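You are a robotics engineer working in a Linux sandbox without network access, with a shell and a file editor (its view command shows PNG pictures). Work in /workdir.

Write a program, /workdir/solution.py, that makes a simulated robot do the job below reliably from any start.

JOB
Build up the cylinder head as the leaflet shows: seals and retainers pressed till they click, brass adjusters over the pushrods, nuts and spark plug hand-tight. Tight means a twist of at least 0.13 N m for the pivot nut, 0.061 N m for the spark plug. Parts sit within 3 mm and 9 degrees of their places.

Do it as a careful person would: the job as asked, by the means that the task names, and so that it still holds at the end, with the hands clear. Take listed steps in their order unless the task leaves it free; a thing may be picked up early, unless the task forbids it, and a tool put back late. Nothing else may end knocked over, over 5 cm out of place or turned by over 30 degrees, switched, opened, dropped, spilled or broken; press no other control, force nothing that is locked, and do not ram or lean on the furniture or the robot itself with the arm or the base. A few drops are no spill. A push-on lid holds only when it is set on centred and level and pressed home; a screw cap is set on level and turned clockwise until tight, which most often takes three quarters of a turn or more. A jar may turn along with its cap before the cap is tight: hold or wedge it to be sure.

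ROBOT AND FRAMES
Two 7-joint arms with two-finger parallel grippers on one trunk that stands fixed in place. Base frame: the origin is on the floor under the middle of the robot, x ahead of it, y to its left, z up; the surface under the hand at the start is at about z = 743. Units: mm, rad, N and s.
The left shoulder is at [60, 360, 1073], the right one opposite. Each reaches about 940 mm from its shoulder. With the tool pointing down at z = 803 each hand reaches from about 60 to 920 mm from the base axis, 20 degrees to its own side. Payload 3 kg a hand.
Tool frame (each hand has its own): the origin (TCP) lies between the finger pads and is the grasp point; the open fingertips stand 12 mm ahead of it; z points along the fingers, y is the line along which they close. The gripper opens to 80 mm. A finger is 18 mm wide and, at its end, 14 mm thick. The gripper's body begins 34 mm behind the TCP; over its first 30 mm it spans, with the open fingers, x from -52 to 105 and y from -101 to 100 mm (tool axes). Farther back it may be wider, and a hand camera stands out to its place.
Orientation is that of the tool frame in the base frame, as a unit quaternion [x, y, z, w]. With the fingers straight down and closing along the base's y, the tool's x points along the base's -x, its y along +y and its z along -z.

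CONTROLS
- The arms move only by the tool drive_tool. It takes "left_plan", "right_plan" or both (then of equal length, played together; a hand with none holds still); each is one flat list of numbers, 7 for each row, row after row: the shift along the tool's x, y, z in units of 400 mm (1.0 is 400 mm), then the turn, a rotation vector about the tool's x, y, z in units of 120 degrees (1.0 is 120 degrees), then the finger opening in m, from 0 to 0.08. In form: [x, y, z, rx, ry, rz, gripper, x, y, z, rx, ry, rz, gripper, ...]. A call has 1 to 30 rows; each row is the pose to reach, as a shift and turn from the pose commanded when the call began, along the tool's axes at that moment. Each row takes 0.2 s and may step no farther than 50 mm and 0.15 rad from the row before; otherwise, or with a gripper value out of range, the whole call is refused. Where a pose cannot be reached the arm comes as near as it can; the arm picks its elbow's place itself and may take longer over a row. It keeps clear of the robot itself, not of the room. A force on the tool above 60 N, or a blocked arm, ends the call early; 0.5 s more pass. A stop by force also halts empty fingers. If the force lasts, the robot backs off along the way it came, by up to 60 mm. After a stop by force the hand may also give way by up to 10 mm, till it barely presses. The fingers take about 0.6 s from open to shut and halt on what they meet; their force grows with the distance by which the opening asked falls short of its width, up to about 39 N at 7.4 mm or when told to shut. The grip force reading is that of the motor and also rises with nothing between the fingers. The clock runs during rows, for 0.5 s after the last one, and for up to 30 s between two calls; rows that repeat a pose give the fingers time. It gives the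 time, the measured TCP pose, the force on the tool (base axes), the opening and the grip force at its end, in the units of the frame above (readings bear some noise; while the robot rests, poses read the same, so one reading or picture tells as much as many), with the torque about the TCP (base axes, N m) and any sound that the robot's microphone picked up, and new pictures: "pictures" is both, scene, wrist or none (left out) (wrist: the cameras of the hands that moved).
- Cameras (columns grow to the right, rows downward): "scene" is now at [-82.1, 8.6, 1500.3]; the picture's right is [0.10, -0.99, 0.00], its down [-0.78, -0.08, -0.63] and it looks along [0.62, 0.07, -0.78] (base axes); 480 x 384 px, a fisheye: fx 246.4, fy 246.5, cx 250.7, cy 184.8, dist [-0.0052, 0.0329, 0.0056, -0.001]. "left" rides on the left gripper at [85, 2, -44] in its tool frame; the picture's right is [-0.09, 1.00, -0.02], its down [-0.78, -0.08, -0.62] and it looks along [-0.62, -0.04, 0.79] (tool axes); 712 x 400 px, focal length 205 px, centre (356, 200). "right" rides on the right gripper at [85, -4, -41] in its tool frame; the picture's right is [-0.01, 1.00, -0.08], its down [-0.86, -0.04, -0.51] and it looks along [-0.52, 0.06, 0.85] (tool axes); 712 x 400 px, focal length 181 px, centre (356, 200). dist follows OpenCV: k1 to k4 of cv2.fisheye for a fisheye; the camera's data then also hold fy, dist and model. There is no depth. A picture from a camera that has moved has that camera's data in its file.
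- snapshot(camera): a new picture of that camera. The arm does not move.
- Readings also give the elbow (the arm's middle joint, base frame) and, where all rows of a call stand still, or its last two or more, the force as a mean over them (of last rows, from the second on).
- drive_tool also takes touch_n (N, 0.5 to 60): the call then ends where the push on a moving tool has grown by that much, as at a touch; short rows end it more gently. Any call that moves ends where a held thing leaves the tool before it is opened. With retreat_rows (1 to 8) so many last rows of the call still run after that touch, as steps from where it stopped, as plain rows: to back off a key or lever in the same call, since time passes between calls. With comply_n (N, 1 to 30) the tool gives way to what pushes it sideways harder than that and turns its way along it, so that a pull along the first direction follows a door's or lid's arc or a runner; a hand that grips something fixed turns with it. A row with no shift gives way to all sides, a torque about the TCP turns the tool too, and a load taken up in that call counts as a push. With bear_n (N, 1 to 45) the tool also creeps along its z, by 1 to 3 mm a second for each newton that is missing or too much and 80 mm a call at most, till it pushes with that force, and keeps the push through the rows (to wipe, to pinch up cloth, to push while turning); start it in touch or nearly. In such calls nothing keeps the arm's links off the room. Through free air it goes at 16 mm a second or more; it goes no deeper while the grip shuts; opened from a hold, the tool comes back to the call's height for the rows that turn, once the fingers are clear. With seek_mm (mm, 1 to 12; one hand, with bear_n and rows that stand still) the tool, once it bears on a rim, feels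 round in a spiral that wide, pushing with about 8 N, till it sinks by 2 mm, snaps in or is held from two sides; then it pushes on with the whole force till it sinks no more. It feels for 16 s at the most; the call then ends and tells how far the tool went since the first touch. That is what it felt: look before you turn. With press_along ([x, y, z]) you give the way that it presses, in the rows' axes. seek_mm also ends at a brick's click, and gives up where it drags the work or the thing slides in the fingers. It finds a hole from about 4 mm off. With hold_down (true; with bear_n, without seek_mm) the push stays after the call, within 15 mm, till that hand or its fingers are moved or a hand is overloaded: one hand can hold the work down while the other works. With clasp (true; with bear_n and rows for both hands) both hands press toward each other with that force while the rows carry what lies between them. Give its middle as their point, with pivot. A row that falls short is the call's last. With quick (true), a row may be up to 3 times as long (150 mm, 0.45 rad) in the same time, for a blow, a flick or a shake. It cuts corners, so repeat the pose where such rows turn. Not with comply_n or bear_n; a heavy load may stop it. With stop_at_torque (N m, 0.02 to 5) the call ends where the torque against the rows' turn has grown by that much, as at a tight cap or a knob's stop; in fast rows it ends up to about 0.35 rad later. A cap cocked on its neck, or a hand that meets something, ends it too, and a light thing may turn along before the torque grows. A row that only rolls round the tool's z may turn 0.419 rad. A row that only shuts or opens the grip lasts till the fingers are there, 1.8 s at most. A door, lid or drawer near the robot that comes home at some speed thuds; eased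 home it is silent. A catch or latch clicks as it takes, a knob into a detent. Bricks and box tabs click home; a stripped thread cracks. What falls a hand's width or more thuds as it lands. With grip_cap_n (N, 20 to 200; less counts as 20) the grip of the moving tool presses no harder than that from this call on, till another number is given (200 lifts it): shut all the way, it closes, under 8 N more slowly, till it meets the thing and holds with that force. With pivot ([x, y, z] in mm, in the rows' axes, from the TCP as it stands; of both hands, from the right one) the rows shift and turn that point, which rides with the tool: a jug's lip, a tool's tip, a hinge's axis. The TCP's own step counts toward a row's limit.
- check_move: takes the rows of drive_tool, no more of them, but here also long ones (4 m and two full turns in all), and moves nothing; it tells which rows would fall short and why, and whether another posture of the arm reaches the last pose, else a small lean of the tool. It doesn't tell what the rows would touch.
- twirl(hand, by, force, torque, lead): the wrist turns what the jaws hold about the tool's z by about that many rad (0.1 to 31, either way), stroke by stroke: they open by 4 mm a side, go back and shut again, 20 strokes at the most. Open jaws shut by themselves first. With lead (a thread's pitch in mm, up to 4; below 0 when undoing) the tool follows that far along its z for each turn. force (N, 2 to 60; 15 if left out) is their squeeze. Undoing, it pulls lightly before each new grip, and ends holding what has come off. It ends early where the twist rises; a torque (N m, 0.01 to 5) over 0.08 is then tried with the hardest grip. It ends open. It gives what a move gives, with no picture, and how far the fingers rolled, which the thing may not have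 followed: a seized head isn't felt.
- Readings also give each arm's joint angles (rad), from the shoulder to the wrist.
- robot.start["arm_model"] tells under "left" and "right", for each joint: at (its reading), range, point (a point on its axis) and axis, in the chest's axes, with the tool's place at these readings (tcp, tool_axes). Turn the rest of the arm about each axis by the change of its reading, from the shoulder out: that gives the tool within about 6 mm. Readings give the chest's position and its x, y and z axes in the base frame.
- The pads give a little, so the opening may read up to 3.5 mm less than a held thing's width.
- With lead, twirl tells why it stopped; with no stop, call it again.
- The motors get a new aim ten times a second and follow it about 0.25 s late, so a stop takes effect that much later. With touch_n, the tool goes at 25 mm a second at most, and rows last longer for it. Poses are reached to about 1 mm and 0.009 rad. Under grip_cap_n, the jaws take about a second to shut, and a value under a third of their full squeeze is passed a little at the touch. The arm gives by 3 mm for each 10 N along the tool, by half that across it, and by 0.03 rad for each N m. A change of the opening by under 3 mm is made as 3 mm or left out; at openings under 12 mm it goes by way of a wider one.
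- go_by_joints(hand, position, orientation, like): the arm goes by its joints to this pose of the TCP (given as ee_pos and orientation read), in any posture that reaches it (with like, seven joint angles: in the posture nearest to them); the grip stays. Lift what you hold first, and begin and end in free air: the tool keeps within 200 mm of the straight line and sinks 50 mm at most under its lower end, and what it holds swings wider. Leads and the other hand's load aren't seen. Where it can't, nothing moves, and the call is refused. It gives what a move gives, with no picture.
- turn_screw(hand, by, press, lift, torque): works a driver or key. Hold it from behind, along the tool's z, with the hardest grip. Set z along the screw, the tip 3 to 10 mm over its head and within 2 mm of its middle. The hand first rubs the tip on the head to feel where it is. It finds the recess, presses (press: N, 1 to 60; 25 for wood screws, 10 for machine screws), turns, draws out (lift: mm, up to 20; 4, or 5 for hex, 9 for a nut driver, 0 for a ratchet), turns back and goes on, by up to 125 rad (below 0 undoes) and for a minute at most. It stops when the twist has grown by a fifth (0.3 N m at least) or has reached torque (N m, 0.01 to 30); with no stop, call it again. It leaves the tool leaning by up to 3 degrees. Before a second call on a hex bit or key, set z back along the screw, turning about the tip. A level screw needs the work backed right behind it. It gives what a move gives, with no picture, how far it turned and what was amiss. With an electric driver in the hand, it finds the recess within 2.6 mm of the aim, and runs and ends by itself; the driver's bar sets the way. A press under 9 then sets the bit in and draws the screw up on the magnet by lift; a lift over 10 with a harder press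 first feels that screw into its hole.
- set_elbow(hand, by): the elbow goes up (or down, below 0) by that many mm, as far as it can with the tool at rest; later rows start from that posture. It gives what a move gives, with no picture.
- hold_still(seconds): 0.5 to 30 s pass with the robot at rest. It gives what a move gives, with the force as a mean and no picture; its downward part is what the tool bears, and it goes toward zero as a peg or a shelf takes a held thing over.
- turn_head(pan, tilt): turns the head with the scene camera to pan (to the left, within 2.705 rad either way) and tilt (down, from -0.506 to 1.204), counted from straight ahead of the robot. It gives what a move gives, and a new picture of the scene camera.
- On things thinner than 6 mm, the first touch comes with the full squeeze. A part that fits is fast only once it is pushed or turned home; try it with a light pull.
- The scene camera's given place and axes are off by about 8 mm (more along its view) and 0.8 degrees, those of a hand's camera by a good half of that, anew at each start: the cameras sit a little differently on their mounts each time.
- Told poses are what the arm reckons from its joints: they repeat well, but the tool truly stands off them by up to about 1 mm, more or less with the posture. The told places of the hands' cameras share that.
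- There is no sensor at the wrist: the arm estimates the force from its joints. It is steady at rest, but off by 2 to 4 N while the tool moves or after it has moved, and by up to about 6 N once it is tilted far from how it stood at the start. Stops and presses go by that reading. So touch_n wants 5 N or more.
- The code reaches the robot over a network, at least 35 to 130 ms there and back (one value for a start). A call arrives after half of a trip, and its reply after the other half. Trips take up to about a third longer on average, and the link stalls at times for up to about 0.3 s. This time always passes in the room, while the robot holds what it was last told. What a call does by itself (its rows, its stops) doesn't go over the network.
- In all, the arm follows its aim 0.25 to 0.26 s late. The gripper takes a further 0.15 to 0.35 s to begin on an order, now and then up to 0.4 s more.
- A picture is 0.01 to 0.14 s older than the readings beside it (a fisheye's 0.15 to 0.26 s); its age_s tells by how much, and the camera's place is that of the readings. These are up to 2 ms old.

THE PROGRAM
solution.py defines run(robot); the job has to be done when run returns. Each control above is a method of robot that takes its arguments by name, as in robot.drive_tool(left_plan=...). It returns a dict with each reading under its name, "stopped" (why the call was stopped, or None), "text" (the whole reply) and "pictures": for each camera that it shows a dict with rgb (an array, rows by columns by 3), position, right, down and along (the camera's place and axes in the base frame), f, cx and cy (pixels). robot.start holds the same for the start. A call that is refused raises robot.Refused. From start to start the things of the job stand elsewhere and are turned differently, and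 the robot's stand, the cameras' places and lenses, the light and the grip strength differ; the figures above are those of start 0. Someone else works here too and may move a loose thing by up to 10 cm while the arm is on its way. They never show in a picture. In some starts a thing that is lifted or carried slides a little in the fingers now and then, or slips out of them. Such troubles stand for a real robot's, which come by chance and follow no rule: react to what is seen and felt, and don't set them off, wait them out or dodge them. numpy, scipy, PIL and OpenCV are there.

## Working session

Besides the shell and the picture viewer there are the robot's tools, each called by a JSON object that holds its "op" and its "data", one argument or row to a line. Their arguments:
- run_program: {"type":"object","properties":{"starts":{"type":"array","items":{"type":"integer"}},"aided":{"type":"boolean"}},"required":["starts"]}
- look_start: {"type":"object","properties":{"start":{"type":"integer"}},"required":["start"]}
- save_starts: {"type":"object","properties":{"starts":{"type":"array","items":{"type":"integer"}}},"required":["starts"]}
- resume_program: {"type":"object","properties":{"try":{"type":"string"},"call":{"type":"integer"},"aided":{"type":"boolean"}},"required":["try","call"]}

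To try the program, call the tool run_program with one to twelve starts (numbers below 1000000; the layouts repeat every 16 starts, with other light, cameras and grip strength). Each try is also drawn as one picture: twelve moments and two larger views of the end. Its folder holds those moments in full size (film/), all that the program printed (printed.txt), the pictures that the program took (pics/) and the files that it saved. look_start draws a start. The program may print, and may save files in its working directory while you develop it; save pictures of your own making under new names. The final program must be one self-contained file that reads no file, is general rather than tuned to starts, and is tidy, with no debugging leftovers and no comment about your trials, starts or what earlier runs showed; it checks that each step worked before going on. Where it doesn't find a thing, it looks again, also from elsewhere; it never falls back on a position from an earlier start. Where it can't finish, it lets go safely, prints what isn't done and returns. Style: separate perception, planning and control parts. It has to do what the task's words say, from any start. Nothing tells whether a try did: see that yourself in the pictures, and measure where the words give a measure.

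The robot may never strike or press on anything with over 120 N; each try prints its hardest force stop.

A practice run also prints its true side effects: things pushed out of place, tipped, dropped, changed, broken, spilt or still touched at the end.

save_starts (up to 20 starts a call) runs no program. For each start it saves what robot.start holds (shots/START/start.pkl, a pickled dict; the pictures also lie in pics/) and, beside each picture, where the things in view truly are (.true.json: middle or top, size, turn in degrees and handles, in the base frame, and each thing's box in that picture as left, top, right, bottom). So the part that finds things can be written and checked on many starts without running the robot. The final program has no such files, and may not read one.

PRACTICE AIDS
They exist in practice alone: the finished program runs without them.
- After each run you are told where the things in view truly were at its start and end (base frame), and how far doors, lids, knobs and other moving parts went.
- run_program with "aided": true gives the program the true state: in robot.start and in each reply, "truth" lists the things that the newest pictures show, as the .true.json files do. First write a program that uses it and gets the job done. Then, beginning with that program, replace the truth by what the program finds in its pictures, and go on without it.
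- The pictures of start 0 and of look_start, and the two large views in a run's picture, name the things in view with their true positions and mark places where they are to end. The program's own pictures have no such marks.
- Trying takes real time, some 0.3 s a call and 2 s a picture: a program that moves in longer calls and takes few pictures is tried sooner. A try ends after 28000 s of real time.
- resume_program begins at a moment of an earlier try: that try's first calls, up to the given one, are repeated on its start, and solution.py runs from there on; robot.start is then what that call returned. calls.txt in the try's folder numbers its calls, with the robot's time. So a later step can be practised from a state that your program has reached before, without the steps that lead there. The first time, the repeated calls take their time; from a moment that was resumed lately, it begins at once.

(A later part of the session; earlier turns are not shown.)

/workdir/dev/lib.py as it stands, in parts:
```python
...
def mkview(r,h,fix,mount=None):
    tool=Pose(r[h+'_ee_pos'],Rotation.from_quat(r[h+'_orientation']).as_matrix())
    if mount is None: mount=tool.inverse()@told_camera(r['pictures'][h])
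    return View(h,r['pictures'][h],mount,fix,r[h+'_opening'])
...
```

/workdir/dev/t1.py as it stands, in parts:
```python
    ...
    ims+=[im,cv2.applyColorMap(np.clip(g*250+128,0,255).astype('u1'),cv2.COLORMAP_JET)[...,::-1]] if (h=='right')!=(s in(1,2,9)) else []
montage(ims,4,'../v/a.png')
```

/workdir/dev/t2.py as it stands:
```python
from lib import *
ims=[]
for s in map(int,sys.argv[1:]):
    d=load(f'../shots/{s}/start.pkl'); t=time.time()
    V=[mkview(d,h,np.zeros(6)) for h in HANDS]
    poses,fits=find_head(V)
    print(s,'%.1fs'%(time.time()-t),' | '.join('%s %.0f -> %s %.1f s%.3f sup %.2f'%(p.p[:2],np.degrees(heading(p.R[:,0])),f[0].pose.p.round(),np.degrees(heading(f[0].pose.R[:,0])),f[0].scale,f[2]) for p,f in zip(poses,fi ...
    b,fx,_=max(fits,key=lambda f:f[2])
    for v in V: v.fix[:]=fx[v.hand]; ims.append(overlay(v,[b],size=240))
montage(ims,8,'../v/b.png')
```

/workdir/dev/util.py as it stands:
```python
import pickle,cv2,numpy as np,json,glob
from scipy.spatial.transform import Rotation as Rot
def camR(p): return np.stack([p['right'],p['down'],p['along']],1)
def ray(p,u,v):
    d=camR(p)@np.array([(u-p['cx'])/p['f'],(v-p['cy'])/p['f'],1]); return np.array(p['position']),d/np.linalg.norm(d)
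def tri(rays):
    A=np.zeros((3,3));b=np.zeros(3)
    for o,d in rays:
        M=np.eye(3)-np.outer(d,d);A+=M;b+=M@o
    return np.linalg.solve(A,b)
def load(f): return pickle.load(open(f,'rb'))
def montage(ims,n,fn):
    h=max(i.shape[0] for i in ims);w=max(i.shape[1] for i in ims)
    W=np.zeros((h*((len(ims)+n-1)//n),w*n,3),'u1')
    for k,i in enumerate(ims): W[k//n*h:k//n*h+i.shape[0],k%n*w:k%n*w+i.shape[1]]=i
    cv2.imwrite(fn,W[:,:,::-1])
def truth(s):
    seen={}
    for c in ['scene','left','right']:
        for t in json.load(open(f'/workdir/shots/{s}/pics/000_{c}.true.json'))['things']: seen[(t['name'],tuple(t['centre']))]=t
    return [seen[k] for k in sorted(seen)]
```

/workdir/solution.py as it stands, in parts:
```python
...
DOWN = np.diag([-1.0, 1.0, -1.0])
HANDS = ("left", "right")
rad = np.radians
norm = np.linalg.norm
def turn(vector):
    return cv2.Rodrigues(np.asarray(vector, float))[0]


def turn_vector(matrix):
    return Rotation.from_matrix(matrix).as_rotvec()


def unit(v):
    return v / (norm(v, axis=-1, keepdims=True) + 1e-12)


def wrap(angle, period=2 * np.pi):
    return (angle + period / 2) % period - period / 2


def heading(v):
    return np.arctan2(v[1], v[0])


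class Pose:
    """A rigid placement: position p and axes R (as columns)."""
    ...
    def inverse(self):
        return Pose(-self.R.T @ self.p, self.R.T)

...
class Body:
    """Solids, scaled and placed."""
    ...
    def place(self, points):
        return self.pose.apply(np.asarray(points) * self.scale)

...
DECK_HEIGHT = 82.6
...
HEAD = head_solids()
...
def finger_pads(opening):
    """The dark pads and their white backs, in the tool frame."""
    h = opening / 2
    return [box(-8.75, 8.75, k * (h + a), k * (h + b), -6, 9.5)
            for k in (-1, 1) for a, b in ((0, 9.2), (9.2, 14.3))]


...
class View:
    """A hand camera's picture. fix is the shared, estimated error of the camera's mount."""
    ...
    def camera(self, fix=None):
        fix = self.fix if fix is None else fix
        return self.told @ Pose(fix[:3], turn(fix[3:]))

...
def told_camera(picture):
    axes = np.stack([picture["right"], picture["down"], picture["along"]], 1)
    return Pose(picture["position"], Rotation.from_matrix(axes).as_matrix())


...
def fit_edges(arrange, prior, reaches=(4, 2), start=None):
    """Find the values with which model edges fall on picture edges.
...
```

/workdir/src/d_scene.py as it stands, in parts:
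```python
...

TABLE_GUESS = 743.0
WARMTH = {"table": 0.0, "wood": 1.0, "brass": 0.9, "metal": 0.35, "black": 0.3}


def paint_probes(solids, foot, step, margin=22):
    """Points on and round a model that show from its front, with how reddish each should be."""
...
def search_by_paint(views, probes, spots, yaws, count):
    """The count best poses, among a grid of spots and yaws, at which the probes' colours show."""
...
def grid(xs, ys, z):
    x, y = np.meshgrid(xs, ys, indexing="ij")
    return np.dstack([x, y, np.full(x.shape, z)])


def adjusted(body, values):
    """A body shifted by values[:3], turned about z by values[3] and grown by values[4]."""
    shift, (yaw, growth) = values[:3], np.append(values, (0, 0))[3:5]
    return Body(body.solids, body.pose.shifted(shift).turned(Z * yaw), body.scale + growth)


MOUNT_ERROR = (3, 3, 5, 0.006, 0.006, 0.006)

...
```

View /workdir/v/a.png

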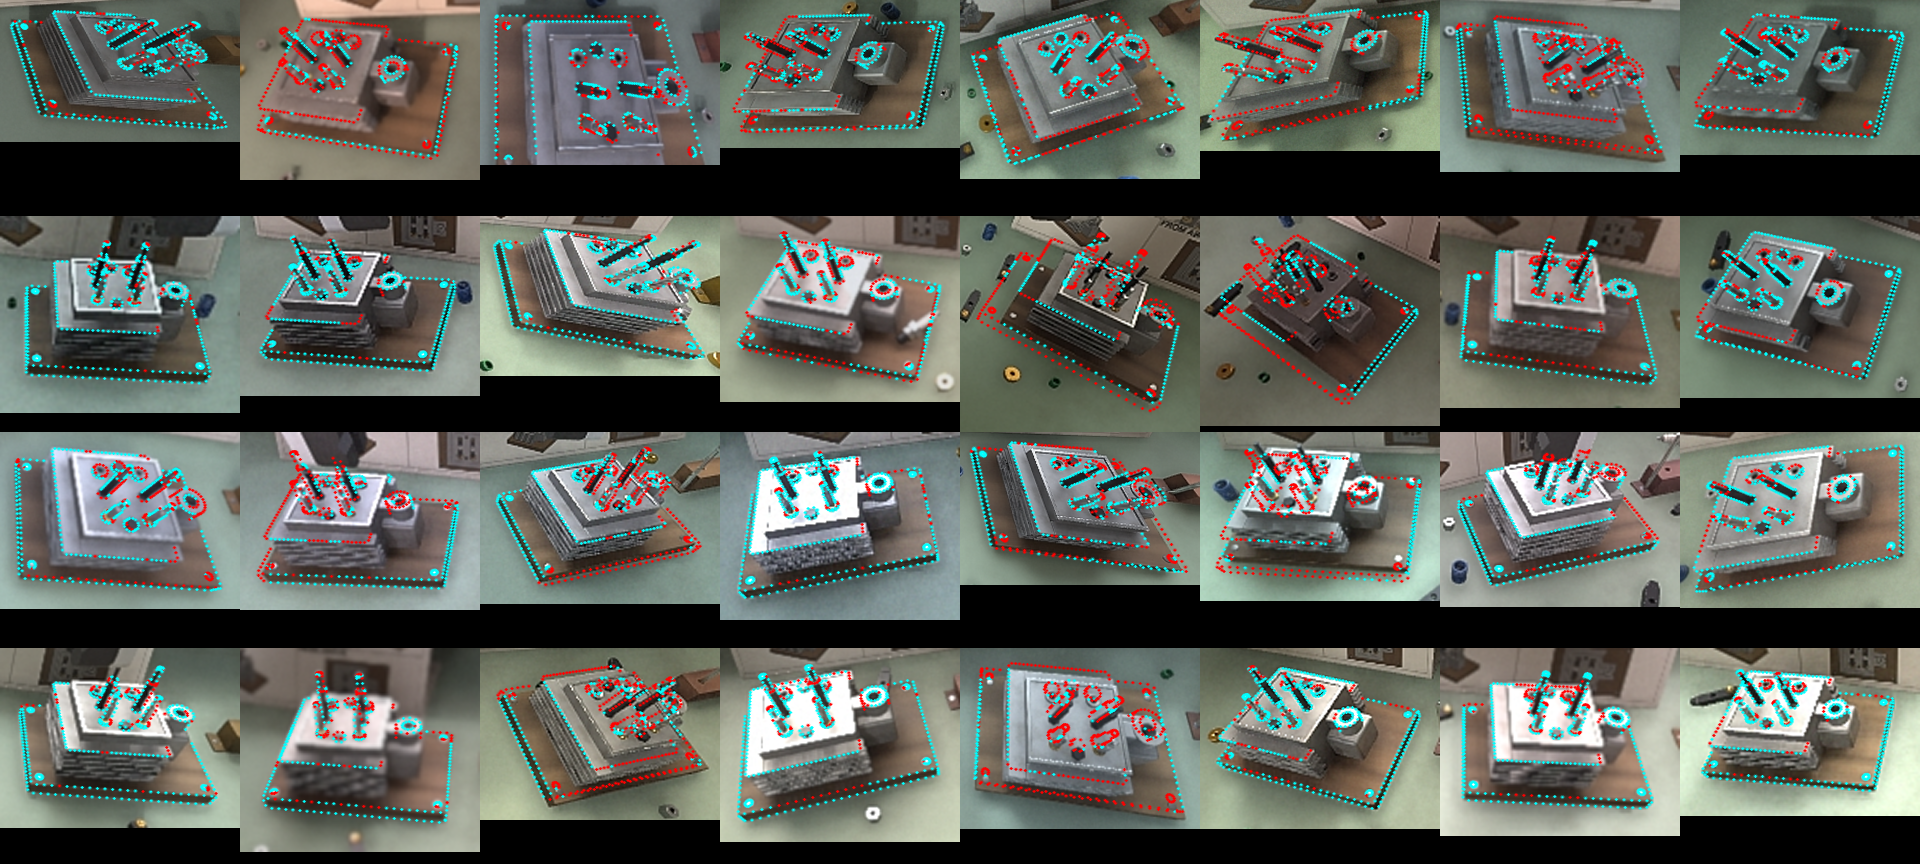

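```bash
cd /workdir/dev && cp ../v/a.png ../v/a0.png && sed -i "s#'../v/a.png'#'../v/b.png'#" t2.py && python3 t2.py $(seq 16 47)
```

```text
16 1.7s [ 611. -169.] -8 -> [ 608. -178.  823.] -8.8 s1.008 sup 0.45 | [666. 414.] 0 -> [678. 417. 816.] -8.7 s0.926 sup 0.07 | [ 809. -136.] 0 -> [ 808. -143.  826.] -9.1 s0.950 sup 0.18
17 1.6s [501.  29.] 0 -> [499.  26. 822.] 2.4 s1.027 sup 0.60 | [732. -70.] 0 -> [733. -77. 831.] 2.8 s1.056 sup 0.21 | [721. -37.] 0 -> [717. -34. 827.] 2.8 s0.975 sup 0.21
18 1.6s [578.  29.] 16 -> [582.  33. 831.] 14.1 s1.026 sup 0.26 | [545.  29.] 32 -> [550.  31. 834.] 33.3 s0.997 sup 0.16 | [578.  84.] 16 -> [570.  89. 836.] 15.4 s0.976 sup 0.21
19 1.5s [644. -92.] -8 -> [636. -93. 825.] -4.4 s0.958 sup 0.45 | [ 853. -224.] 0 -> [ 849. -226.  818.] 1.2 s0.984 sup 0.24 | [743. 491.] 0 -> [741. 498. 814.] -4.3 s0.930 sup 0.13
20 1.6s [ 699. -147.] -8 -> [ 694. -153.  821.] -7.2 s0.930 sup 0.43 | [ 765. -411.] -8 -> [ 773. -395.  823.] -13.4 s1.032 sup 0.13 | [589. 491.] 16 -> [588. 488. 822.] 12.6 s1.004 sup 0.07
21 1.6s [ 699. -125.] -8 -> [ 693. -130.  822.] -6.6 s0.955 sup 0.62 | [ 754. -356.] -8 -> [ 746. -345.  829.] -7.0 s0.972 sup 0.17 | [ 897. -213.] 0 -> [ 897. -216.  821.] -1.1 s0.966 sup 0.26
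22 1.6s [ 622. -334.] -32 -> [ 618. -328.  821.] -33.6 s0.925 sup 0.59 | [ 875. -345.] -32 -> [ 871. -347.  824.] -31.8 s0.971 sup 0.19 | [820. 205.] 48 -> [829. 203. 815.] 55.6 s0.959 sup 0.11
23 1.6s [ 622. -169.] -8 -> [ 619. -170.  826.] -8.8 s0.963 sup 0.43 | [ 831. -268.] -16 -> [ 831. -277.  826.] -15.9 s1.058 sup 0.25 | [ 842. -246.] -16 -> [ 829. -242.  822.] -16.5 s0.886 sup 0.29
24 1.6s [721.   7.] 0 -> [720.   1. 816.] 1.8 s0.968 sup 0.49 | [743. 568.] 0 -> [749. 576. 821.] 1.0 s0.955 sup 0.11 | [ 820. -224.] -8 -> [ 819. -223.  822.] -0.4 s1.020 sup 0.21
25 1.6s [600. 128.] 16 -> [596. 126. 827.] 13.6 s0.942 sup 0.57 | [853.  18.] 8 -> [860.  15. 812.] 12.1 s0.991 sup 0.27 | [842.  40.] 16 -> [840.  43. 814.] 12.1 s0.902 sup 0.26
26 1.6s [ 578. -103.] -8 -> [ 580. -102.  818.] -3.8 s1.003 sup 0.65 | [ 776. -202.] 0 -> [ 773. -214.  811.] -0.1 s0.998 sup 0.26 | [666. 469.] 0 -> [671. 481. 811.] -3.8 s0.987 sup 0.13
27 1.6s [655. 183.] 8 -> [656. 188. 819.] 9.5 s1.032 sup 0.67 | [787. -26.] 8 -> [795. -29. 815.] 5.9 s0.984 sup 0.13 | [798. 425.] 16 -> [798. 417. 827.] 10.1 s0.966 sup 0.16
28 1.6s [743.  40.] -8 -> [750.  33. 821.] -4.6 s1.056 sup 0.60 | [ 820. -213.] -8 -> [ 815. -209.  811.] -3.3 s0.968 sup 0.13 | [765. 601.] -8 -> [754. 595. 837.] -4.6 s1.018 sup 0.13
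29 1.6s [578. 117.] 16 -> [578. 124. 818.] 13.4 s1.000 sup 0.37 | [842.  29.] 8 -> [852.  24. 817.] 9.5 s1.004 sup 0.23 | [567. 172.] 16 -> [575. 181. 813.] 13.5 s1.051 sup 0.21
30 1.6s [ 578. -136.] -8 -> [ 579. -133.  838.] -9.4 s1.044 sup 0.51 | [ 809. -180.] -8 -> [ 806. -188.  818.] -3.6 s0.923 sup 0.27 | [ 820. -125.] -8 -> [ 819. -119.  815.] -7.2 s0.935 sup 0.27
31 1.6s [611. -81.] 0 -> [605. -85. 820.] -2.2 s0.960 sup 0.63 | [798. 480.] 0 -> [799. 500. 830.] -2.6 s0.943 sup 0.09 | [ 688. -334.] 0 -> [ 696. -311.  824.] -2.7 s0.994 sup 0.12
32 1.7s [ 600. -169.] -8 -> [ 605. -173.  819.] -8.1 s1.009 sup 0.40 | [ 809. -334.] 0 -> [ 815. -338.  813.] -3.0 s1.002 sup 0.20 | [ 809. -279.] 0 -> [ 801. -282.  829.] -4.1 s0.983 sup 0.21
33 1.6s [501.  29.] 0 -> [506.  27. 822.] 2.7 s1.011 sup 0.36 | [501.   7.] 0 -> [499.  14. 827.] 2.5 s1.001 sup 0.46 | [721. -70.] 0 -> [725. -66. 824.] 5.6 s1.077 sup 0.20
34 1.6s [578.  40.] 16 -> [584.  38. 825.] 14.2 s1.015 sup 0.37 | [776.  40.] 16 -> [778.  39. 821.] 17.7 s1.090 sup 0.26 | [578.  84.] 16 -> [573.  86. 826.] 14.9 s0.994 sup 0.24
35 1.5s [644. -92.] -8 -> [638. -96. 815.] -4.3 s0.951 sup 0.69 | [ 710. -367.] -8 -> [ 714. -360.  821.] -3.7 s0.927 sup 0.16 | [ 842. -213.] 0 -> [ 845. -225.  820.] -1.0 s0.965 sup 0.27
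36 1.6s [ 699. -147.] -8 -> [ 689. -155.  823.] -7.0 s0.935 sup 0.60 | [ 754. -411.] -8 -> [ 762. -405.  811.] -7.0 s0.954 sup 0.15 | [ 765. -411.] -24 -> [ 758. -406.  822.] -17.7 s0.889 sup 0.12
37 1.6s [ 699. -114.] -8 -> [ 695. -128.  808.] -7.1 s0.960 sup 0.61 | [633. 458.] -8 -> [628. 456. 838.] -7.2 s1.008 sup 0.16 | [ 897. -202.] 0 -> [ 903. -211.  811.] -1.8 s0.978 sup 0.33
38 1.7s [ 611. -345.] -32 -> [ 602. -342.  826.] -34.1 s0.904 sup 0.34 | [ 622. -312.] -32 -> [ 611. -311.  827.] -34.1 s0.906 sup 0.24 | [ 545. -345.] 48 -> [ 543. -338.  827.] 44.2 s1.015 sup 0.14
39 1.6s [ 633. -158.] -8 -> [ 625. -156.  829.] -8.7 s1.011 sup 0.48 | [765. 403.] 0 -> [763. 420. 830.] -8.1 s0.966 sup 0.07 | [ 688. -400.] -16 -> [ 710. -408.  810.] -18.1 s1.068 sup 0.12
40 1.5s [710.  -4.] 0 -> [718.  -3. 820.] 1.2 s0.949 sup 0.53 | [556. 579.] 0 -> [566. 585. 828.] 0.9 s1.068 sup 0.16 | [ 820. -224.] -8 -> [ 843. -226.  817.] -5.9 s1.033 sup 0.15
41 1.6s [600. 139.] 16 -> [600. 125. 802.] 14.6 s0.960 sup 0.48 | [842.  29.] 16 -> [847.  19. 823.] 13.5 s1.064 sup 0.24 | [787. 227.] 16 -> [790. 227. 819.] 14.9 s1.017 sup 0.18
42 1.6s [ 578. -114.] -8 -> [ 581. -109.  822.] -3.8 s1.015 sup 0.51 | [589. -70.] -8 -> [587. -63. 814.] -4.0 s1.019 sup 0.22 | [ 787. -224.] 0 -> [ 781. -222.  814.] 0.1 s0.964 sup 0.26
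43 1.6s [655. 194.] 8 -> [659. 189. 816.] 9.4 s1.060 sup 0.52 | [787. -26.] 8 -> [780. -25. 821.] 10.0 s0.983 sup 0.15 | [809. 436.] 16 -> [808. 434. 827.] 11.5 s0.977 sup 0.15
44 1.6s [732.  29.] -8 -> [750.  30. 818.] -4.1 s1.059 sup 0.70 | [ 820. -213.] -16 -> [ 839. -219.  814.] -8.2 s1.036 sup 0.09 | [699. 590.] -8 -> [708. 579. 824.] -4.8 s0.943 sup 0.09
45 1.7s [578. 128.] 16 -> [584. 122. 817.] 13.8 s1.048 sup 0.36 | [567. 172.] 16 -> [568. 167. 823.] 13.9 s1.030 sup 0.18 | [556. 216.] 16 -> [554. 213. 823.] 14.3 s1.029 sup 0.13
46 1.7s [ 578. -147.] -8 -> [ 577. -143.  832.] -9.2 s0.980 sup 0.33 | [611. 469.] -8 -> [611. 460. 831.] -9.4 s0.995 sup 0.14 | [ 820. -169.] -8 -> [ 804. -165.  834.] -3.4 s0.920 sup 0.22
47 1.7s [600. -70.] 0 -> [593. -78. 831.] -2.3 s0.920 sup 0.55 | [534. 524.] 0 -> [540. 526. 837.] -2.7 s1.059 sup 0.09 | [ 688. -323.] 0 -> [ 690. -321.  802.] -1.5 s0.902 sup 0.09
```

```bash
cd /workdir && df -h . | tail -1; du -sh runs; ls runs/008_start1 runs/008_start1/pics; cat runs/008_start1/pics/*.json | head -c 900; tail -30 runs/008_start1/printed.txt; python3 -c "
import pickle
d=pickle.load(open('shots/0/start.pkl','rb')); import json; print(json.dumps(d['arm_model']['right']))"
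```

```text
/dev/vda        252G  1.8G   80G   3% /
176M	runs
runs/008_start1:
00_None.pkl
01_None.pkl
02_None.pkl
03_None.pkl
04_None.pkl
05_hand.pkl
06_hand.pkl
07_hand.pkl
08_hand.pkl
calls.txt
film
film.png
pics
printed.txt
solution.py

runs/008_start1/pics:
273_right.json
273_right.png
276_right.json
276_right.png
278_right.json
278_right.png
280_right.json
280_right.png
283_right.json
283_right.png
285_right.json
285_right.png
322_right.json
322_right.png
323_right.json
323_right.png
326_right.json
326_right.png
330_right.json
330_right.png
{"position": [483.7, 39.6, 923.6], "right": [0.9881, 0.1543, 0.0011], "down": [0.125, -0.8046, 0.5804], "along": [0.0905, -0.5734, -0.8143], "f": 215.4, "cx": 356.0, "cy": 200.0, "age_s": 0.026}{"position": [476.8, -142.8, 924.2], "right": [-0.96, 0.2797, 0.0093], "down": [0.2361, 0.7918, 0.5633], "along": [0.1502, 0.543, -0.8263], "f": 215.4, "cx": 356.0, "cy": 200.0, "age_s": 0.044}{"position": [465.7, -138.8, 924.1], "right": [-0.918, 0.3964, 0.0095], "down": [0.3325, 0.7564, 0.5633], "along": [0.2162, 0.5202, -0.8262], "f": 215.4, "cx": 356.0, "cy": 200.0, "age_s": 0.046}{"position": [448.0, -129.2, 924.1], "right": [-0.8097, 0.5867, 0.0087], "down": [0.4885, 0.666, 0.5638], "along": [0.325, 0.4607, -0.8259], "f": 215.4, "cx": 356.0, "cy": 200.0, "age_s": 0.026}{"position": [430.9, -114.0, 924.1], "right": [-0.641, 0.7675, 0.0083], "down": [0.6367, 0.5256, 0.5643], "along": [0.4287, twirl 0.07 t 681.8 [500.2, -52.8, 871.6] F [-0.5, -2.0, -0.6] Tz 0.06 op 19.4 0.0 {'stopped': 'the twist at the wrist rose to the torque asked for', 'fingers rolled': '6.702', 'strokes': '5'}
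  TRUTH [([500.0, -53.0, 843.0], -106.0, 0, [807.0, 879.0])]
twirl 0.1 t 693.8 [500.2, -52.8, 871.6] F [-0.3, 0.1, -0.7] Tz -0.03 op 19.4 0.2 {'stopped': 'the twist at the wrist rose to the torque asked for', 'fingers rolled': '0.035', 'strokes': '2'}
  TRUTH [([500.0, -53.0, 843.0], -114.0, 0, [807.0, 879.0])]
twirl 0.14 t 706.6 [500.4, -52.5, 871.6] F [0.2, -1.4, -1.6] Tz 0.06 op 19.4 0.0 {'stopped': 'the twist at the wrist rose to the torque asked for', 'fingers rolled': '0.035', 'strokes': '2'}
  TRUTH [([500.0, -53.0, 843.0], -117.0, 0, [807.0, 879.0])]
twirl 0.2 t 718.6 [500.6, -52.5, 871.7] F [-0.7, -1.3, -1.3] Tz 0.07 op 19.4 0.1 {'stopped': 'the twist at the wrist rose to the torque asked for', 'fingers rolled': '0.017', 'strokes': '2'}
  TRUTH [([500.0, -53.0, 843.0], -117.0, 0, [807.0, 879.0])]
twirl 0.3 t 727.4 [501.1, -53.4, 871.2] F [-0.2, -1.9, -0.6] Tz -0.05 op 19.4 0.1 {'fingers rolled': '1.501', 'strokes': '2'}
  TRUTH [([500.0, -53.0, 843.0], -119.0, 0, [807.0, 879.0])]
joints t 730.5 [429.6, -249.8, 999.6] F [-0.1, 1.5, -1.4] Tz -0.03 op 79.9 0.1 
[-0.33 -0.35  0.2 ] [-0.73 -0.55  0.3 ] [-0.13 -0.05  0.2 ] [ 0.1 -0.   0.3  3.4 -2.9  1.3]
[-0.44  0.38  0.1 ] [-0.04 -0.22 -0.1 ] [-0.24 -0.42 -0.4 ] [-0.1 -0.4 -0.3 -0.9  1.8 -0.8]
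[ 0.24 -0.57  0.  ] [-0.36 -0.47  0.4 ] [-0.26 -0.47 -0.1 ] [-0.3 -0.5  0.   3.6  2.6 -0.7]
[-0.22  0.44  0.1 ] [ 0.38 -0.06  0.4 ] [ 0.28 -0.06  0.2 ] [0.3 0.  0.2 3.5 5.3 1.7]
[-0.33  0.2   0.  ] [ 0.37 -0.8  -0.4 ] [-0.33 -0.4   0.  ] [-0.3 -0.2  0.2  0.   0.   1.4]
[-0.94 -0.09 -0.2 ] [-0.34 -0.09 -0.2 ] [ 0.06 -0.09 -0.1 ] [-0.  -0.2  0.  -1.6 -2.3  0.4]
[-0.04 -0.47 -0.2 ] [-0.54 -0.17  0.5 ] [-0.24 -0.17  0.  ] [-0.3 -0.2  0.  -2.9 -3.4  0.8]
[-0.24  0.34  0.  ] [-0.74 -0.66 -0.1 ] [ 0.16 -0.06 -0.1 ] [ 0.1 -0.2  0.   1.  -3.9  2.3]
hand t 787.6 [401.1, -9.5, 1080.0] F [0.1, -1.5, -2.5] Tz -0.02 op 79.9 0.1 
hand t 788.7 [399.6, -10.7, 1150.4] F [0.2, -1.2, -3.1] Tz -0.05 op 79.9 0.1 
hand t 793.8 [400.2, -9.7, 1119.3] F [0.4, -0.5, -1.0] Tz -0.01 op 79.9 0.2 
hand t 801.3 [400.7, -9.9, 1120.4] F [0.5, -0.4, -2.3] Tz -0.18 op 79.9 0.0 
{"at": [0.03368, -0.27262, -0.011, 2.33857, -0.00524, 1.07757, 0.02478], "range": [[-2.86234, 2.86234], [-1.72788, 1.72788], [-2.86234, 2.86234], [0.10472, 3.03687], [-2.86234, 2.86234], [-0.57596, 3.12414], [-3.64774, 2.07694]], "point": [[60.0, -360.0, 0.0], [60.0, -360.0, 0.0], [-25.0, -362.9, 304.3], [54.4, -361.1, 326.5], [431.4, -352.0, 216.7], [431.4, -352.0, 216.7], [519.1, -349.9, 109.5]], "axis": [[0.0, 0.0, 1.0], [-0.0338, 0.9994, 0.0], [-0.2691, -0.0091, 0.9631], [-0.0232, 0.9997, 0.0029], [0.8796, 0.0218, -0.4752], [-0.0257, 0.9997, -0.0017], [-0.002, -0.0017, -1.0]], "slides": [false, false, false, false, false, false, false], "tcp": [518.9, -350.1, 9.5], "tool_axes": [[-1.0, -0.0009, 0.002], [-0.0009, 1.0, -0.0017], [-0.002, -0.0017, -1.0]]}
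```

```bash
cd /workdir && python3 - <<'E'
p='src/d_scene.py'; s=open(p).read()
i=s.index('MOUNT_ERROR =')
s=s[:i]+'''def best_of_restarts(fit, body, spread, enough, tries):
    """Repeat fit(body) -> (support, body, ...) from shaken copies of the best body so far."""
    dice = np.random.default_rng(0)
    best = fit(body)
    for _ in range(tries):
        if best[0] > enough:
            break
        best = max(best, fit(adjusted(best[1], dice.normal(0, spread))), key=lambda r: r[0])
    return best


def mean_support(fit, count):
    return np.average(fit.support[:count], weights=np.add(fit.shown[:count], 0.02))


def fit_head(views, head, tries=14):
    """Fit the head's place and size together with the errors of the cameras' mounts."""
    hands = sorted({view.hand for view in views})
    prior = (10, 10, 8, 0.1, 0.04) + MOUNT_ERROR * len(hands)

    def fixes_of(values):
        return dict(zip(hands, values[5:].reshape(-1, 6)))

    def fit_from(guess):
        def arrange(values):
            body, fix = adjusted(guess, values[:5]), fixes_of(values)
            pads = [(v, Body(finger_pads(v.opening), v.tool), fix[v.hand], None) for v in views]
            return [(v, body, fix[v.hand], ()) for v in views] + pads

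        fit = fit_edges(arrange, prior, (8, 5, 3, 2))
        return mean_support(fit, len(views)), adjusted(guess, fit.values), fixes_of(fit.values)

    return best_of_restarts(fit_from, head, (4, 5, 4, 0.01, 0.03), 0.7, tries)


def find_head(views):
    spots = grid(np.arange(380, 900, 11), np.arange(-620, 620, 11), TABLE_GUESS + DECK_HEIGHT)
    probes = paint_probes(HEAD, -DECK_HEIGHT, 16)
    for pose in search_by_paint(views, probes, spots, rad(np.arange(-56, 57, 8)), 3):
        support, head, _ = fit_head(views, Body(HEAD, pose))
        if support > 0.36 and abs(head.scale - 1) < 0.15:
            return head
    return None
'''
s=s.replace('TABLE_GUESS = 743.0\n','TABLE_GUESS = 743.0\nMOUNT_ERROR = (3, 3, 5, 0.006, 0.006, 0.006)\n')
open(p,'w').write(s)
E
cat > src/f_reach.py <<'E'
# ======================================================================================
# Planning: stances and reach
# ======================================================================================

SIDE = {"left": 1, "right": -1}
SHOULDER = {hand: np.array([60.0, 360.0 * side, 1073.0]) for hand, side in SIDE.items()}
WRIST_BACK, WRIST_OFFSET, FULL_STRETCH = 207.0, 88.0, 708.0
YAW_MIDDLE, YAW_PLAY = rad(45), rad(155)


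def attitude(yaw, tilt):
    return turn(Z * yaw) @ turn(Y * tilt) @ DOWN


@dataclass(frozen=True)
class Stance:
    """A pose of a hand whose fingers close along a level line.

    At yaw 0 the camera is on the robot's side; a positive tilt raises the camera.
    """

    p: np.ndarray
    yaw: float
    tilt: float = 0.0

    @cached_property
    def pose(self):
        return Pose(self.p, attitude(self.yaw, self.tilt))

    def moved(self, by):
        return replace(self, p=self.p + by)

    def at_height(self, z):
        return self.moved(Z * (z - self.p[2]))

    def toward(self, other, share):
        return Stance(self.p + share * (other.p - self.p),
                      self.yaw + share * (other.yaw - self.yaw),
                      self.tilt + share * (other.tilt - self.tilt))

    def angle_to(self, other):
        return np.hypot(other.yaw - self.yaw, other.tilt - self.tilt)


def easy_yaw(hand, p):
    """The yaw at which the wrist's last joint is in the middle of its range."""
    return heading(p - SHOULDER[hand]) - SIDE[hand] * YAW_MIDDLE


def stance_for(hand, p, yaw, tilt=0.0):
    """The stance with its yaw counted so that the wrist gets there within its range."""
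    middle = easy_yaw(hand, p)
    return Stance(np.asarray(p, float), middle + wrap(yaw - middle), tilt)


def stance_of(hand, pose):
    yaw = heading(pose.R[:, 1]) - np.pi / 2
    along = turn(-Z * yaw) @ pose.R[:, 2]
    return stance_for(hand, pose.p, yaw, np.arctan2(-along[0], -along[2]))


def wrist_of(hand, pose):
    along = pose.R[:, 2]
    flange = pose.p - WRIST_BACK * along
    inward = SHOULDER[hand] - flange
    return flange + WRIST_OFFSET * unit(inward - along * (inward @ along))


def stretch(hand, stance):
    return norm(wrist_of(hand, stance.pose) - SHOULDER[hand])


def in_reach(hand, stance):
    twist = abs(stance.yaw - easy_yaw(hand, stance.p))
    return twist < YAW_PLAY and 205 < stretch(hand, stance) < FULL_STRETCH


def brought_in_reach(hand, stance):
    outward = unit((stance.p - SHOULDER[hand]) * [1, 1, 0])
    while stretch(hand, stance) > FULL_STRETCH - 25:
        stance = stance.moved(-10 * outward)
    while stretch(hand, stance) < 240:
        stance = stance.moved(10 * outward)
    return stance


def rest_stance(hand):
    return Stance(np.array([330.0, 540.0 * SIDE[hand], 1110.0]), 0.0)


def survey_stances(hand, head):
    """Stances from which a hand sees its side of the table, and the head from several sides."""
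    side, table = SIDE[hand], head.place([0, 0, -DECK_HEIGHT])
    looks = [(-190, 300, 240, 0), (50, 330, 310, 0), (40, 120, 310, -90),
             (-100, 90, 240, -45), (-180, 40, 240, 0), (-90, -70, 240, 35)]
    return [brought_in_reach(hand, stance_for(hand, table + head.pose.R @ [x, side * y, z],
                                              heading(head.pose.R[:, 0]) + side * rad(yaw)))
            for x, y, z, yaw in looks]


E
cat > src/h_arm.py <<'E'
# ======================================================================================
# Control: one arm
# ======================================================================================


class Setback(Exception):
    """A step went wrong in a way that a fresh look and another try may mend."""


def eased_rows(a, b, stride):
    """Stances from a to b, no more than stride apart, that start and end gently."""
    needed = max(norm(b.p - a.p) / stride, a.angle_to(b) / 0.135)
    if needed < 1e-3:
        return []
    for count in itertools.count(1):
        steps = np.minimum(np.minimum(np.arange(count) + 1, count - np.arange(count)), 3) / 3
        steps = np.maximum(steps, min(1, 6 / stride))
        if steps.sum() >= needed:
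            return [a.toward(b, share) for share in np.cumsum(steps) / steps.sum()]


class Arm:
    """Drives a hand through stances and keeps track of the pose last commanded."""

    def __init__(self, robot, hand):
        self.robot, self.hand = robot, hand
        self.reply = robot.start
        self.asked = self.opening
        self.fix = np.zeros(6)
        self.mounts = []
        self.accept_pose()

    def reading(self, name):
        return self.reply[f"{self.hand}_{name}"]

    @property
    def pose(self):
        axes = Rotation.from_quat(self.reading("orientation")).as_matrix()
        return Pose(self.reading("ee_pos"), axes)

    @property
    def opening(self):
        return min(float(self.reading("opening")), 80.0)

    @property
    def heard(self):
        return str(self.reply.get("heard") or "")

    def accept_pose(self):
        """Take the measured pose for the commanded one, after a call that moved by itself."""
        self.aim = self.pose
        self.stance = stance_of(self.hand, self.aim)

    def plan_for(self, stances):
        numbers = []
        for stance in stances:
            step = self.aim.inverse() @ stance.pose
            numbers += [*(step.p / 400), *(turn_vector(step.R) / rad(120)), self.asked / 1000]
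        return {f"{self.hand}_plan": [float(n) for n in numbers]}

    def rows_along(self, way, stride):
        return [row for a, b in zip((self.stance, *way), way) for row in eased_rows(a, b, stride)]

    def drive(self, rows, opening=None, picture=False, **options):
        """Play rows; gives why they were stopped, or None."""
        self.asked = self.asked if opening is None else opening
        while rows:
            batch, rows = rows[:30], rows[30:]
            pictures = "wrist" if picture and not rows else "none"
            self.reply = self.robot.drive_tool(**self.plan_for(batch), pictures=pictures, **options)
            if self.reply["stopped"] or "bear_n" in options:
                self.accept_pose()
                return self.reply["stopped"]
            self.stance = batch[-1]
            self.aim = self.stance.pose
            drift = norm(self.pose.p - self.aim.p)
            self.aim = self.aim.toward(self.pose, 1.0 if drift > 1.6 else 0.3)
        return None

    def go(self, *way, stride=45, opening=None, picture=False):
        """Move through free air."""
        rows = self.rows_along(way, stride)
        stopped = self.drive(rows + [way[-1]] * (picture or not rows), opening, picture)
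        if stopped:
            raise Setback(f"a move was {stopped}")

    def view(self):
        """The hand camera's picture of the present moment."""
        if self.hand not in (self.reply.get("pictures") or {}):
            self.reply = {**self.reply, **self.robot.snapshot(camera=self.hand)}
        picture = self.reply["pictures"][self.hand]
        self.mounts.append(self.pose.inverse() @ told_camera(picture))
        mount = Pose(np.mean([m.p for m in self.mounts], 0),
                     Rotation.from_matrix([m.R for m in self.mounts]).mean().as_matrix())
        return View(self.hand, picture, mount, self.fix, self.opening)

    def look(self, *way, **how):
        self.go(*way, picture=True, **how)
        return self.view()


E
cat > dev/e8.py <<'E'
import pickle,time
def run(robot):
    t0=time.time()
    arms={h:Arm(robot,h) for h in HANDS}
    log=[]
    views=[a.view() for a in arms.values()]
    head=find_head(views)
    print('head',head.pose.p.round(),head.scale, time.strftime('%H:%M:%S'))
    def park(a): a.go(a.stance.at_height(1080),rest_stance(a.hand))
    park(arms['right'])
    for h in HANDS:
        a=arms[h]
        for i,st in enumerate(survey_stances(h,head)):
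            a.look(*([a.stance.at_height(1070),st.at_height(1070)] if i==0 else []),st); log.append((h,a.reply))
        if h=='left': park(a)
    pickle.dump((robot.start,log,head.pose.p,head.pose.R,head.scale),open('survey.pkl','wb'))
    j=a.reading('joint angles'); t=a.reply['t']
    r=robot.go_by_joints(hand='right',position=[float(x) for x in a.stance.p],orientation=[float(x) for x in Rotation.from_matrix(a.stance.pose.R).as_quat()],like=[float(x) for x in j])
    print('t',t,r['t'],np.round(np.array(r['right_joint angles'])-j,3),time.strftime('%H:%M:%S'),round(time.time()-t0))
E
cat > dev/mk.sh <<'E'
#!/bin/bash
cd /workdir; cat src/*.py > solution.py; for f in "$@"; do cat dev/$f.py >> solution.py; done; python3 -m py_compile solution.py; rm -rf __pycache__
E
printf '\n\n' >> src/d_scene.py; dev/mk.sh e8
```

```text
(no output)
```

{"op": "run_program", "data": {
  "starts": [4,6,9,13]
}}

```text
start 4: the program ran to its end; ended at 46 s after 15 calls; force stops 0; side effects: none; picture: runs/011_start4/film.png
truly, at the start (base frame, mm): valve spring middle [726.0, -303.0, 754.0], turned 171.0 degrees; pushrod middle [709.0, -360.0, 788.0], turned 96.0 degrees; rocker arm middle [493.0, -186.0, 750.0], turned -139.0 degrees; valve spring middle [507.0, -106.0, 754.0], turned 97.0 degrees; pushrod middle [698.0, -429.0, 788.0], turned 83.0 degrees; rocker arm middle [500.0, -459.0, 750.0], turned -145.0 degrees; spring retainer middle [623.0, 58.0, 745.0], turned -110.0 degrees; pivot nut middle [552.0, -84.0, 748.0], turned 31.0 degrees; stem seal middle [459.0, -344.0, 747.0], turned -128.0 degrees; spring retainer middle [593.0, -564.0, 745.0], turned -14.0 degrees; pivot nut middle [558.0, 10.0, 748.0], turned -115.0 degrees; spark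 plug middle [470.0, -270.0, 751.0], turned -9.0 degrees
truly, at the end (base frame, mm): valve spring middle [726.0, -303.0, 754.0], turned 171.0 degrees; pushrod middle [709.0, -360.0, 788.0], turned 96.0 degrees; rocker arm middle [493.0, -186.0, 750.0], turned -139.0 degrees; valve spring middle [507.0, -106.0, 754.0], turned 97.0 degrees; pushrod middle [698.0, -429.0, 788.0], turned 83.0 degrees; rocker arm middle [500.0, -459.0, 750.0], turned -145.0 degrees; stem seal middle [754.0, -51.0, 747.0], turned 61.0 degrees; spring retainer middle [623.0, 58.0, 745.0], turned -110.0 degrees; pivot nut middle [552.0, -84.0, 748.0], turned 31.0 degrees; stem seal middle [459.0, -344.0, 747.0], turned -128.0 degrees; spring retainer middle [593.0, -564.0, 745.0], turned -14.0 degrees; pivot nut middle [558.0, 10.0, 748.0], turned -115.0 degrees; spark plug middle [470.0, -270.0, 751.0], turned -9.0 degrees; leaflet middle [924.0, -167.0, 866.0], turned -104.0 degrees
head [ 694. -159.  815.] 0.947967289300228 14:56:34
t 44.8 45.6 [-0.002  0.     0.     0.     0.     0.    -0.002] 14:57:08 40

start 6: the program crashed; ended at 0 s after 0 calls; force stops 0; side effects: none; picture: runs/011_start6/film.png
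truly, at the start (base frame, mm): valve spring middle [645.0, 47.0, 751.0], turned -74.0 degrees; pushrod middle [527.0, -540.0, 784.0], turned 56.0 degrees; rocker arm middle [642.0, -176.0, 747.0], turned 61.0 degrees; valve spring middle [806.0, -229.0, 751.0], turned -122.0 degrees; pushrod middle [501.0, -579.0, 784.0], turned 56.0 degrees; rocker arm middle [726.0, -248.0, 747.0], turned 63.0 degrees; spring retainer middle [707.0, -32.0, 742.0], turned -122.0 degrees; pivot nut middle [763.0, -184.0, 744.0], turned 152.0 degrees; stem seal middle [516.0, -272.0, 743.0], turned 20.0 degrees; spring retainer middle [527.0, -218.0, 742.0], turned -142.0 degrees; pivot nut middle [330.0, -583.0, 744.0], turned 62.0 degrees; spark plug middle [339.0, -526.0, 748.0], turned -108.0 degrees
truly, at the end (base frame, mm): valve spring middle [645.0, 47.0, 751.0], turned -74.0 degrees; pushrod middle [527.0, -540.0, 784.0], turned 56.0 degrees; rocker arm middle [642.0, -176.0, 747.0], turned 61.0 degrees; valve spring middle [806.0, -229.0, 751.0], turned -122.0 degrees; pushrod middle [501.0, -579.0, 784.0], turned 56.0 degrees; rocker arm middle [726.0, -248.0, 747.0], turned 63.0 degrees; spring retainer middle [707.0, -32.0, 742.0], turned -122.0 degrees; pivot nut middle [763.0, -184.0, 744.0], turned 152.0 degrees; stem seal middle [516.0, -272.0, 743.0], turned 20.0 degrees; spring retainer middle [527.0, -218.0, 742.0], turned -142.0 degrees; pivot nut middle [330.0, -583.0, 744.0], turned 62.0 degrees; spark plug middle [339.0, -526.0, 748.0], turned -108.0 degrees
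Traceback (most recent call last):
  File "solution.py", line 770, in run
    print('head',head.pose.p.round(),head.scale, time.strftime('%H:%M:%S'))
                 ^^^^^^^^^
AttributeError: 'NoneType' object has no attribute 'pose'

start 9: the program ran to its end; ended at 46 s after 15 calls; force stops 0; side effects: none; picture: runs/011_start9/film.png
truly, at the start (base frame, mm): valve spring middle [438.0, 129.0, 746.0], turned -169.0 degrees; pushrod middle [674.0, -56.0, 780.0], turned 92.0 degrees; rocker arm middle [424.0, 361.0, 742.0], turned 176.0 degrees; valve spring middle [395.0, 213.0, 746.0], turned 61.0 degrees; pushrod middle [703.0, -125.0, 780.0], turned 104.0 degrees; rocker arm middle [565.0, -117.0, 742.0], turned 43.0 degrees; stem seal middle [424.0, 67.0, 739.0], turned -8.0 degrees; spring retainer middle [745.0, -38.0, 738.0], turned -103.0 degrees; pivot nut middle [368.0, 152.0, 740.0], turned 64.0 degrees; stem seal middle [469.0, 479.0, 739.0], turned -58.0 degrees; spring retainer middle [449.0, 8.0, 738.0], turned 160.0 degrees; spark plug middle [490.0, -116.0, 744.0], turned -34.0 degrees
truly, at the end (base frame, mm): valve spring middle [438.0, 129.0, 746.0], turned -169.0 degrees; pushrod middle [674.0, -56.0, 780.0], turned 92.0 degrees; rocker arm middle [424.0, 361.0, 742.0], turned 176.0 degrees; valve spring middle [395.0, 213.0, 746.0], turned 61.0 degrees; pushrod middle [703.0, -125.0, 780.0], turned 104.0 degrees; rocker arm middle [565.0, -117.0, 742.0], turned 43.0 degrees; stem seal middle [424.0, 67.0, 739.0], turned -8.0 degrees; spring retainer middle [745.0, -38.0, 738.0], turned -103.0 degrees; pivot nut middle [368.0, 152.0, 740.0], turned 64.0 degrees; stem seal middle [469.0, 479.0,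 739.0], turned -58.0 degrees; spring retainer middle [449.0, 8.0, 738.0], turned 160.0 degrees; spark plug middle [490.0, -116.0, 744.0], turned -34.0 degrees; leaflet middle [846.0, 91.0, 859.0], turned -77.0 degrees
head [597. 122. 810.] 0.9642477141522665 14:56:34
t 45.0 45.7 [ 0.    -0.002  0.     0.     0.    -0.002  0.   ] 14:57:08 39

start 13: the program ran to its end; ended at 46 s after 15 calls; force stops 0; side effects: none; picture: runs/011_start13/film.png
truly, at the start (base frame, mm): valve spring middle [406.0, 20.0, 752.0], turned -131.0 degrees; pushrod middle [680.0, -87.0, 790.0], turned 104.0 degrees; rocker arm middle [684.0, 42.0, 766.0], turned 86.0 degrees; valve spring middle [418.0, 170.0, 752.0], turned 29.0 degrees; pushrod middle [692.0, -138.0, 790.0], turned 104.0 degrees; rocker arm middle [367.0, 249.0, 747.0], turned -18.0 degrees; spring retainer middle [475.0, 409.0, 742.0], turned -72.0 degrees; pivot nut middle [592.0, -130.0, 745.0], turned 79.0 degrees; stem seal middle [557.0, 421.0, 744.0], turned -20.0 degrees; spring retainer middle [377.0, 361.0, 742.0], turned -19.0 degrees; pivot nut middle [489.0, 41.0, 745.0], turned -116.0 degrees; spark plug middle [447.0, 327.0, 749.0], turned -107.0 degrees
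truly, at the end (base frame, mm): valve spring middle [406.0, 20.0, 752.0], turned -131.0 degrees; pushrod middle [680.0, -87.0, 790.0], turned 104.0 degrees; rocker arm middle [684.0, 42.0, 766.0], turned 86.0 degrees; valve spring middle [418.0, 170.0, 752.0], turned 29.0 degrees; pushrod middle [692.0, -138.0, 790.0], turned 104.0 degrees; rocker arm middle [367.0, 249.0, 747.0], turned -18.0 degrees; spring retainer middle [475.0, 409.0, 742.0], turned -72.0 degrees; pivot nut middle [592.0, -130.0, 745.0], turned 79.0 degrees; stem seal middle [557.0, 421.0, 744.0], turned -20.0 degrees; spring retainer middle [377.0, 361.0, 742.0], turned -19.0 degrees; pivot nut middle [489.0, 41.0, 745.0], turned -116.0 degrees; spark plug middle [447.0, 327.0, 749.0], turned -107.0 degrees; leaflet middle [848.0, 96.0, 861.0], turned -80.0 degrees
head [595. 113. 827.] 1.0474074381885257 14:56:37
t 45.0 45.8 [ 0.001  0.    -0.001  0.     0.002  0.     0.008] 14:57:11 39
```

```bash
cd /workdir && python3 - <<'E'
p='src/d_scene.py'; s=open(p).read()
a=s.index('def best_of_restarts'); b=s.index('def mean_support')
s=s[:a]+'''def best_of_restarts(fit, body, spread, tries):
    """The best fit(body) -> (support, body, ...) from shaken copies of a guess and of the best so far."""
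    dice = np.random.default_rng(0)
    best = fit(body)
    for i in range(tries):
        shaken = adjusted(body if i < tries / 2 else best[1], dice.normal(0, spread))
        best = max(best, fit(shaken), key=lambda result: result[0])
    return best


'''+s[b:]
s=s.replace("(4, 5, 4, 0.01, 0.03), 0.7, tries)","(4, 5, 4, 0.015, 0.04), tries)").replace("tries=14","tries=16")
open(p,'w').write(s)
E
cat > dev/t2.py <<'E'
from lib import *
ims=[]
for s in map(int,sys.argv[1:]):
    d=load(f'../shots/{s}/start.pkl'); t=time.time()
    V=[mkview(d,h,np.zeros(6)) for h in HANDS]
    b=find_head(V); dt=time.time()-t
    T=truth(s); sc=np.mean([t['size'][2]/89.5 for t in T if t['name']=='pushrod'] or [0]); tz=np.median([t['foot_top_z'][0] for t in T])
    if b is None: print(s,'NONE'); continue
    sup,b,fx=fit_head(V,b,0)
    print(s,'%.1fs'%dt,'%s %.1f s%.3f (%.3f) table err %.1f sup %.2f'%(b.pose.p.round(),np.degrees(heading(b.pose.R[:,0])),b.scale,sc,b.place([0,0,-DECK_HEIGHT])[2]-tz,sup))
E
cd dev; (OMP_NUM_THREADS=1 python3 t2.py $(seq 0 23) > /tmp/o1 &  OMP_NUM_THREADS=1 python3 t2.py $(seq 24 47) > /tmp/o2; wait); cat /tmp/o1 /tmp/o2
```

```text
0 4.0s [ 608. -178.  820.] -8.8 s1.016 (0.994) table err -6.6 sup 0.49
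1 4.0s [495.  27. 819.] 3.3 s1.048 (1.039) table err -3.3 sup 0.44
2 3.8s [587.  43. 822.] 14.6 s1.046 (1.028) table err -7.9 sup 0.43
3 3.8s [625. -94. 821.] -4.6 s0.953 (0.961) table err 3.8 sup 0.35
4 3.9s [ 694. -159.  815.] -6.7 s0.948 (0.950) table err -4.0 sup 0.64
5 3.9s [ 694. -130.  815.] -6.6 s0.964 (0.972) table err -1.2 sup 0.54
6 3.9s [ 622. -335.  808.] -33.9 s0.939 (0.939) table err -7.2 sup 0.68
7 4.0s [ 626. -161.  830.] -9.2 s1.016 (1.028) table err 7.6 sup 0.59
8 3.9s [714.   2. 827.] 0.6 s0.942 (0.961) table err 12.6 sup 0.41
9 3.9s [597. 127. 808.] 14.3 s0.978 (0.961) table err -7.1 sup 0.56
10 4.0s [ 589. -110.  815.] -3.6 s1.033 (1.006) table err -10.6 sup 0.38
11 3.8s [655. 190. 817.] 10.0 s1.044 (1.050) table err -4.0 sup 0.59
12 3.8s [752.  28. 822.] -4.1 s1.059 (1.061) table err 2.2 sup 0.52
13 4.0s [595. 113. 827.] 13.4 s1.049 (1.061) table err 1.9 sup 0.50
14 4.0s [ 582. -138.  836.] -10.5 s1.061 (1.061) table err 1.8 sup 0.48
15 3.7s [611. -86. 819.] -2.4 s0.953 (0.950) table err -5.0 sup 0.66
16 3.8s [ 608. -179.  821.] -9.0 s1.017 (0.994) table err -6.4 sup 0.41
17 3.7s [498.  23. 817.] 2.3 s1.039 (1.039) table err -4.9 sup 0.65
18 4.0s [590.  36. 824.] 14.8 s1.026 (1.028) table err -4.6 sup 0.36
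19 4.0s [635. -93. 825.] -4.3 s0.956 (0.961) table err 8.5 sup 0.43
20 3.6s [ 676. -156.  829.] -6.4 s0.907 (0.950) table err 13.1 sup 0.45
21 3.7s [ 693. -130.  822.] -6.6 s0.955 (0.972) table err 5.7 sup 0.62
22 3.6s [ 618. -328.  821.] -33.6 s0.925 (0.939) table err 6.7 sup 0.59
23 3.8s [ 628. -159.  821.] -8.2 s1.023 (1.028) table err -1.1 sup 0.49
24 4.0s [721.   3. 815.] 2.3 s0.962 (0.961) table err -1.8 sup 0.46
25 3.9s [596. 126. 827.] 13.6 s0.942 (0.961) table err 15.2 sup 0.57
26 4.0s [ 580. -102.  818.] -3.8 s1.003 (1.006) table err -4.6 sup 0.65
27 3.8s [657. 188. 819.] 9.5 s1.033 (1.050) table err -1.5 sup 0.66
28 3.9s [750.  33. 820.] -4.6 s1.057 (1.061) table err 1.0 sup 0.60
29 4.1s [590. 113. 821.] 13.7 s1.064 (1.061) table err -5.2 sup 0.62
30 3.8s [ 586. -137.  828.] -8.9 s1.081 (1.061) table err -8.6 sup 0.50
31 3.8s [605. -85. 820.] -2.2 s0.961 (0.950) table err -4.6 sup 0.63
32 3.9s [ 598. -173.  824.] -9.5 s0.994 (0.994) table err -1.5 sup 0.42
33 5.8s [497.   2. 837.] 2.5 s0.966 (1.039) table err 20.8 sup 0.32
34 4.0s [582.  39. 827.] 13.9 s1.009 (1.028) table err -0.8 sup 0.41
35 3.9s [638. -96. 815.] -4.3 s0.951 (0.961) table err -1.8 sup 0.69
36 3.9s [ 689. -155.  823.] -7.0 s0.934 (0.950) table err 5.3 sup 0.60
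37 4.0s [ 696. -128.  808.] -7.2 s0.961 (0.972) table err -8.4 sup 0.60
38 3.9s [ 590. -348.  839.] -34.1 s0.867 (0.939) table err 29.7 sup 0.35
39 3.9s [ 628. -157.  826.] -8.4 s1.019 (1.028) table err 3.5 sup 0.53
40 4.0s [719.  -3. 820.] 1.2 s0.949 (0.961) table err 5.0 sup 0.53
41 4.1s [601. 125. 801.] 14.3 s0.959 (0.961) table err -12.4 sup 0.54
42 4.1s [ 581. -109.  821.] -3.9 s1.015 (1.006) table err -2.5 sup 0.52
43 3.7s [650. 190. 824.] 9.1 s1.044 (1.050) table err 2.4 sup 0.48
44 3.7s [751.  30. 817.] -4.1 s1.061 (1.061) table err -2.9 sup 0.71
45 4.0s [584. 122. 817.] 14.4 s1.054 (1.061) table err -7.6 sup 0.32
46 4.2s [ 582. -135.  843.] -9.8 s1.039 (1.061) table err 9.8 sup 0.52
47 3.7s [594. -78. 830.] -2.1 s0.923 (0.950) table err 9.1 sup 0.52
```

```bash
cd /workdir && python3 - <<'E'
p='src/d_scene.py'; s=open(p).read()
a=s.index('    for pose in search_by_paint(views, probes, spots, rad(np.arange(-56')
s=s[:a]+'''    poses = search_by_paint(views, probes, spots, rad(np.arange(-56, 57, 8)), 3)
    fits = [fit_head(views, Body(HEAD, pose), 4) for pose in poses]
    support, head, _ = max(fits, key=lambda fit: fit[0])
    return head if support > 0.25 else None


'''
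open(p,'w').write(s)
s=open('dev/e8.py').read(); s=s[:s.index("    j=a.reading")]+"    print(time.strftime('%H:%M:%S'))\n"; open('dev/e8.py','w').write(s)
E
dev/mk.sh e8
```

```text
(no output)
```

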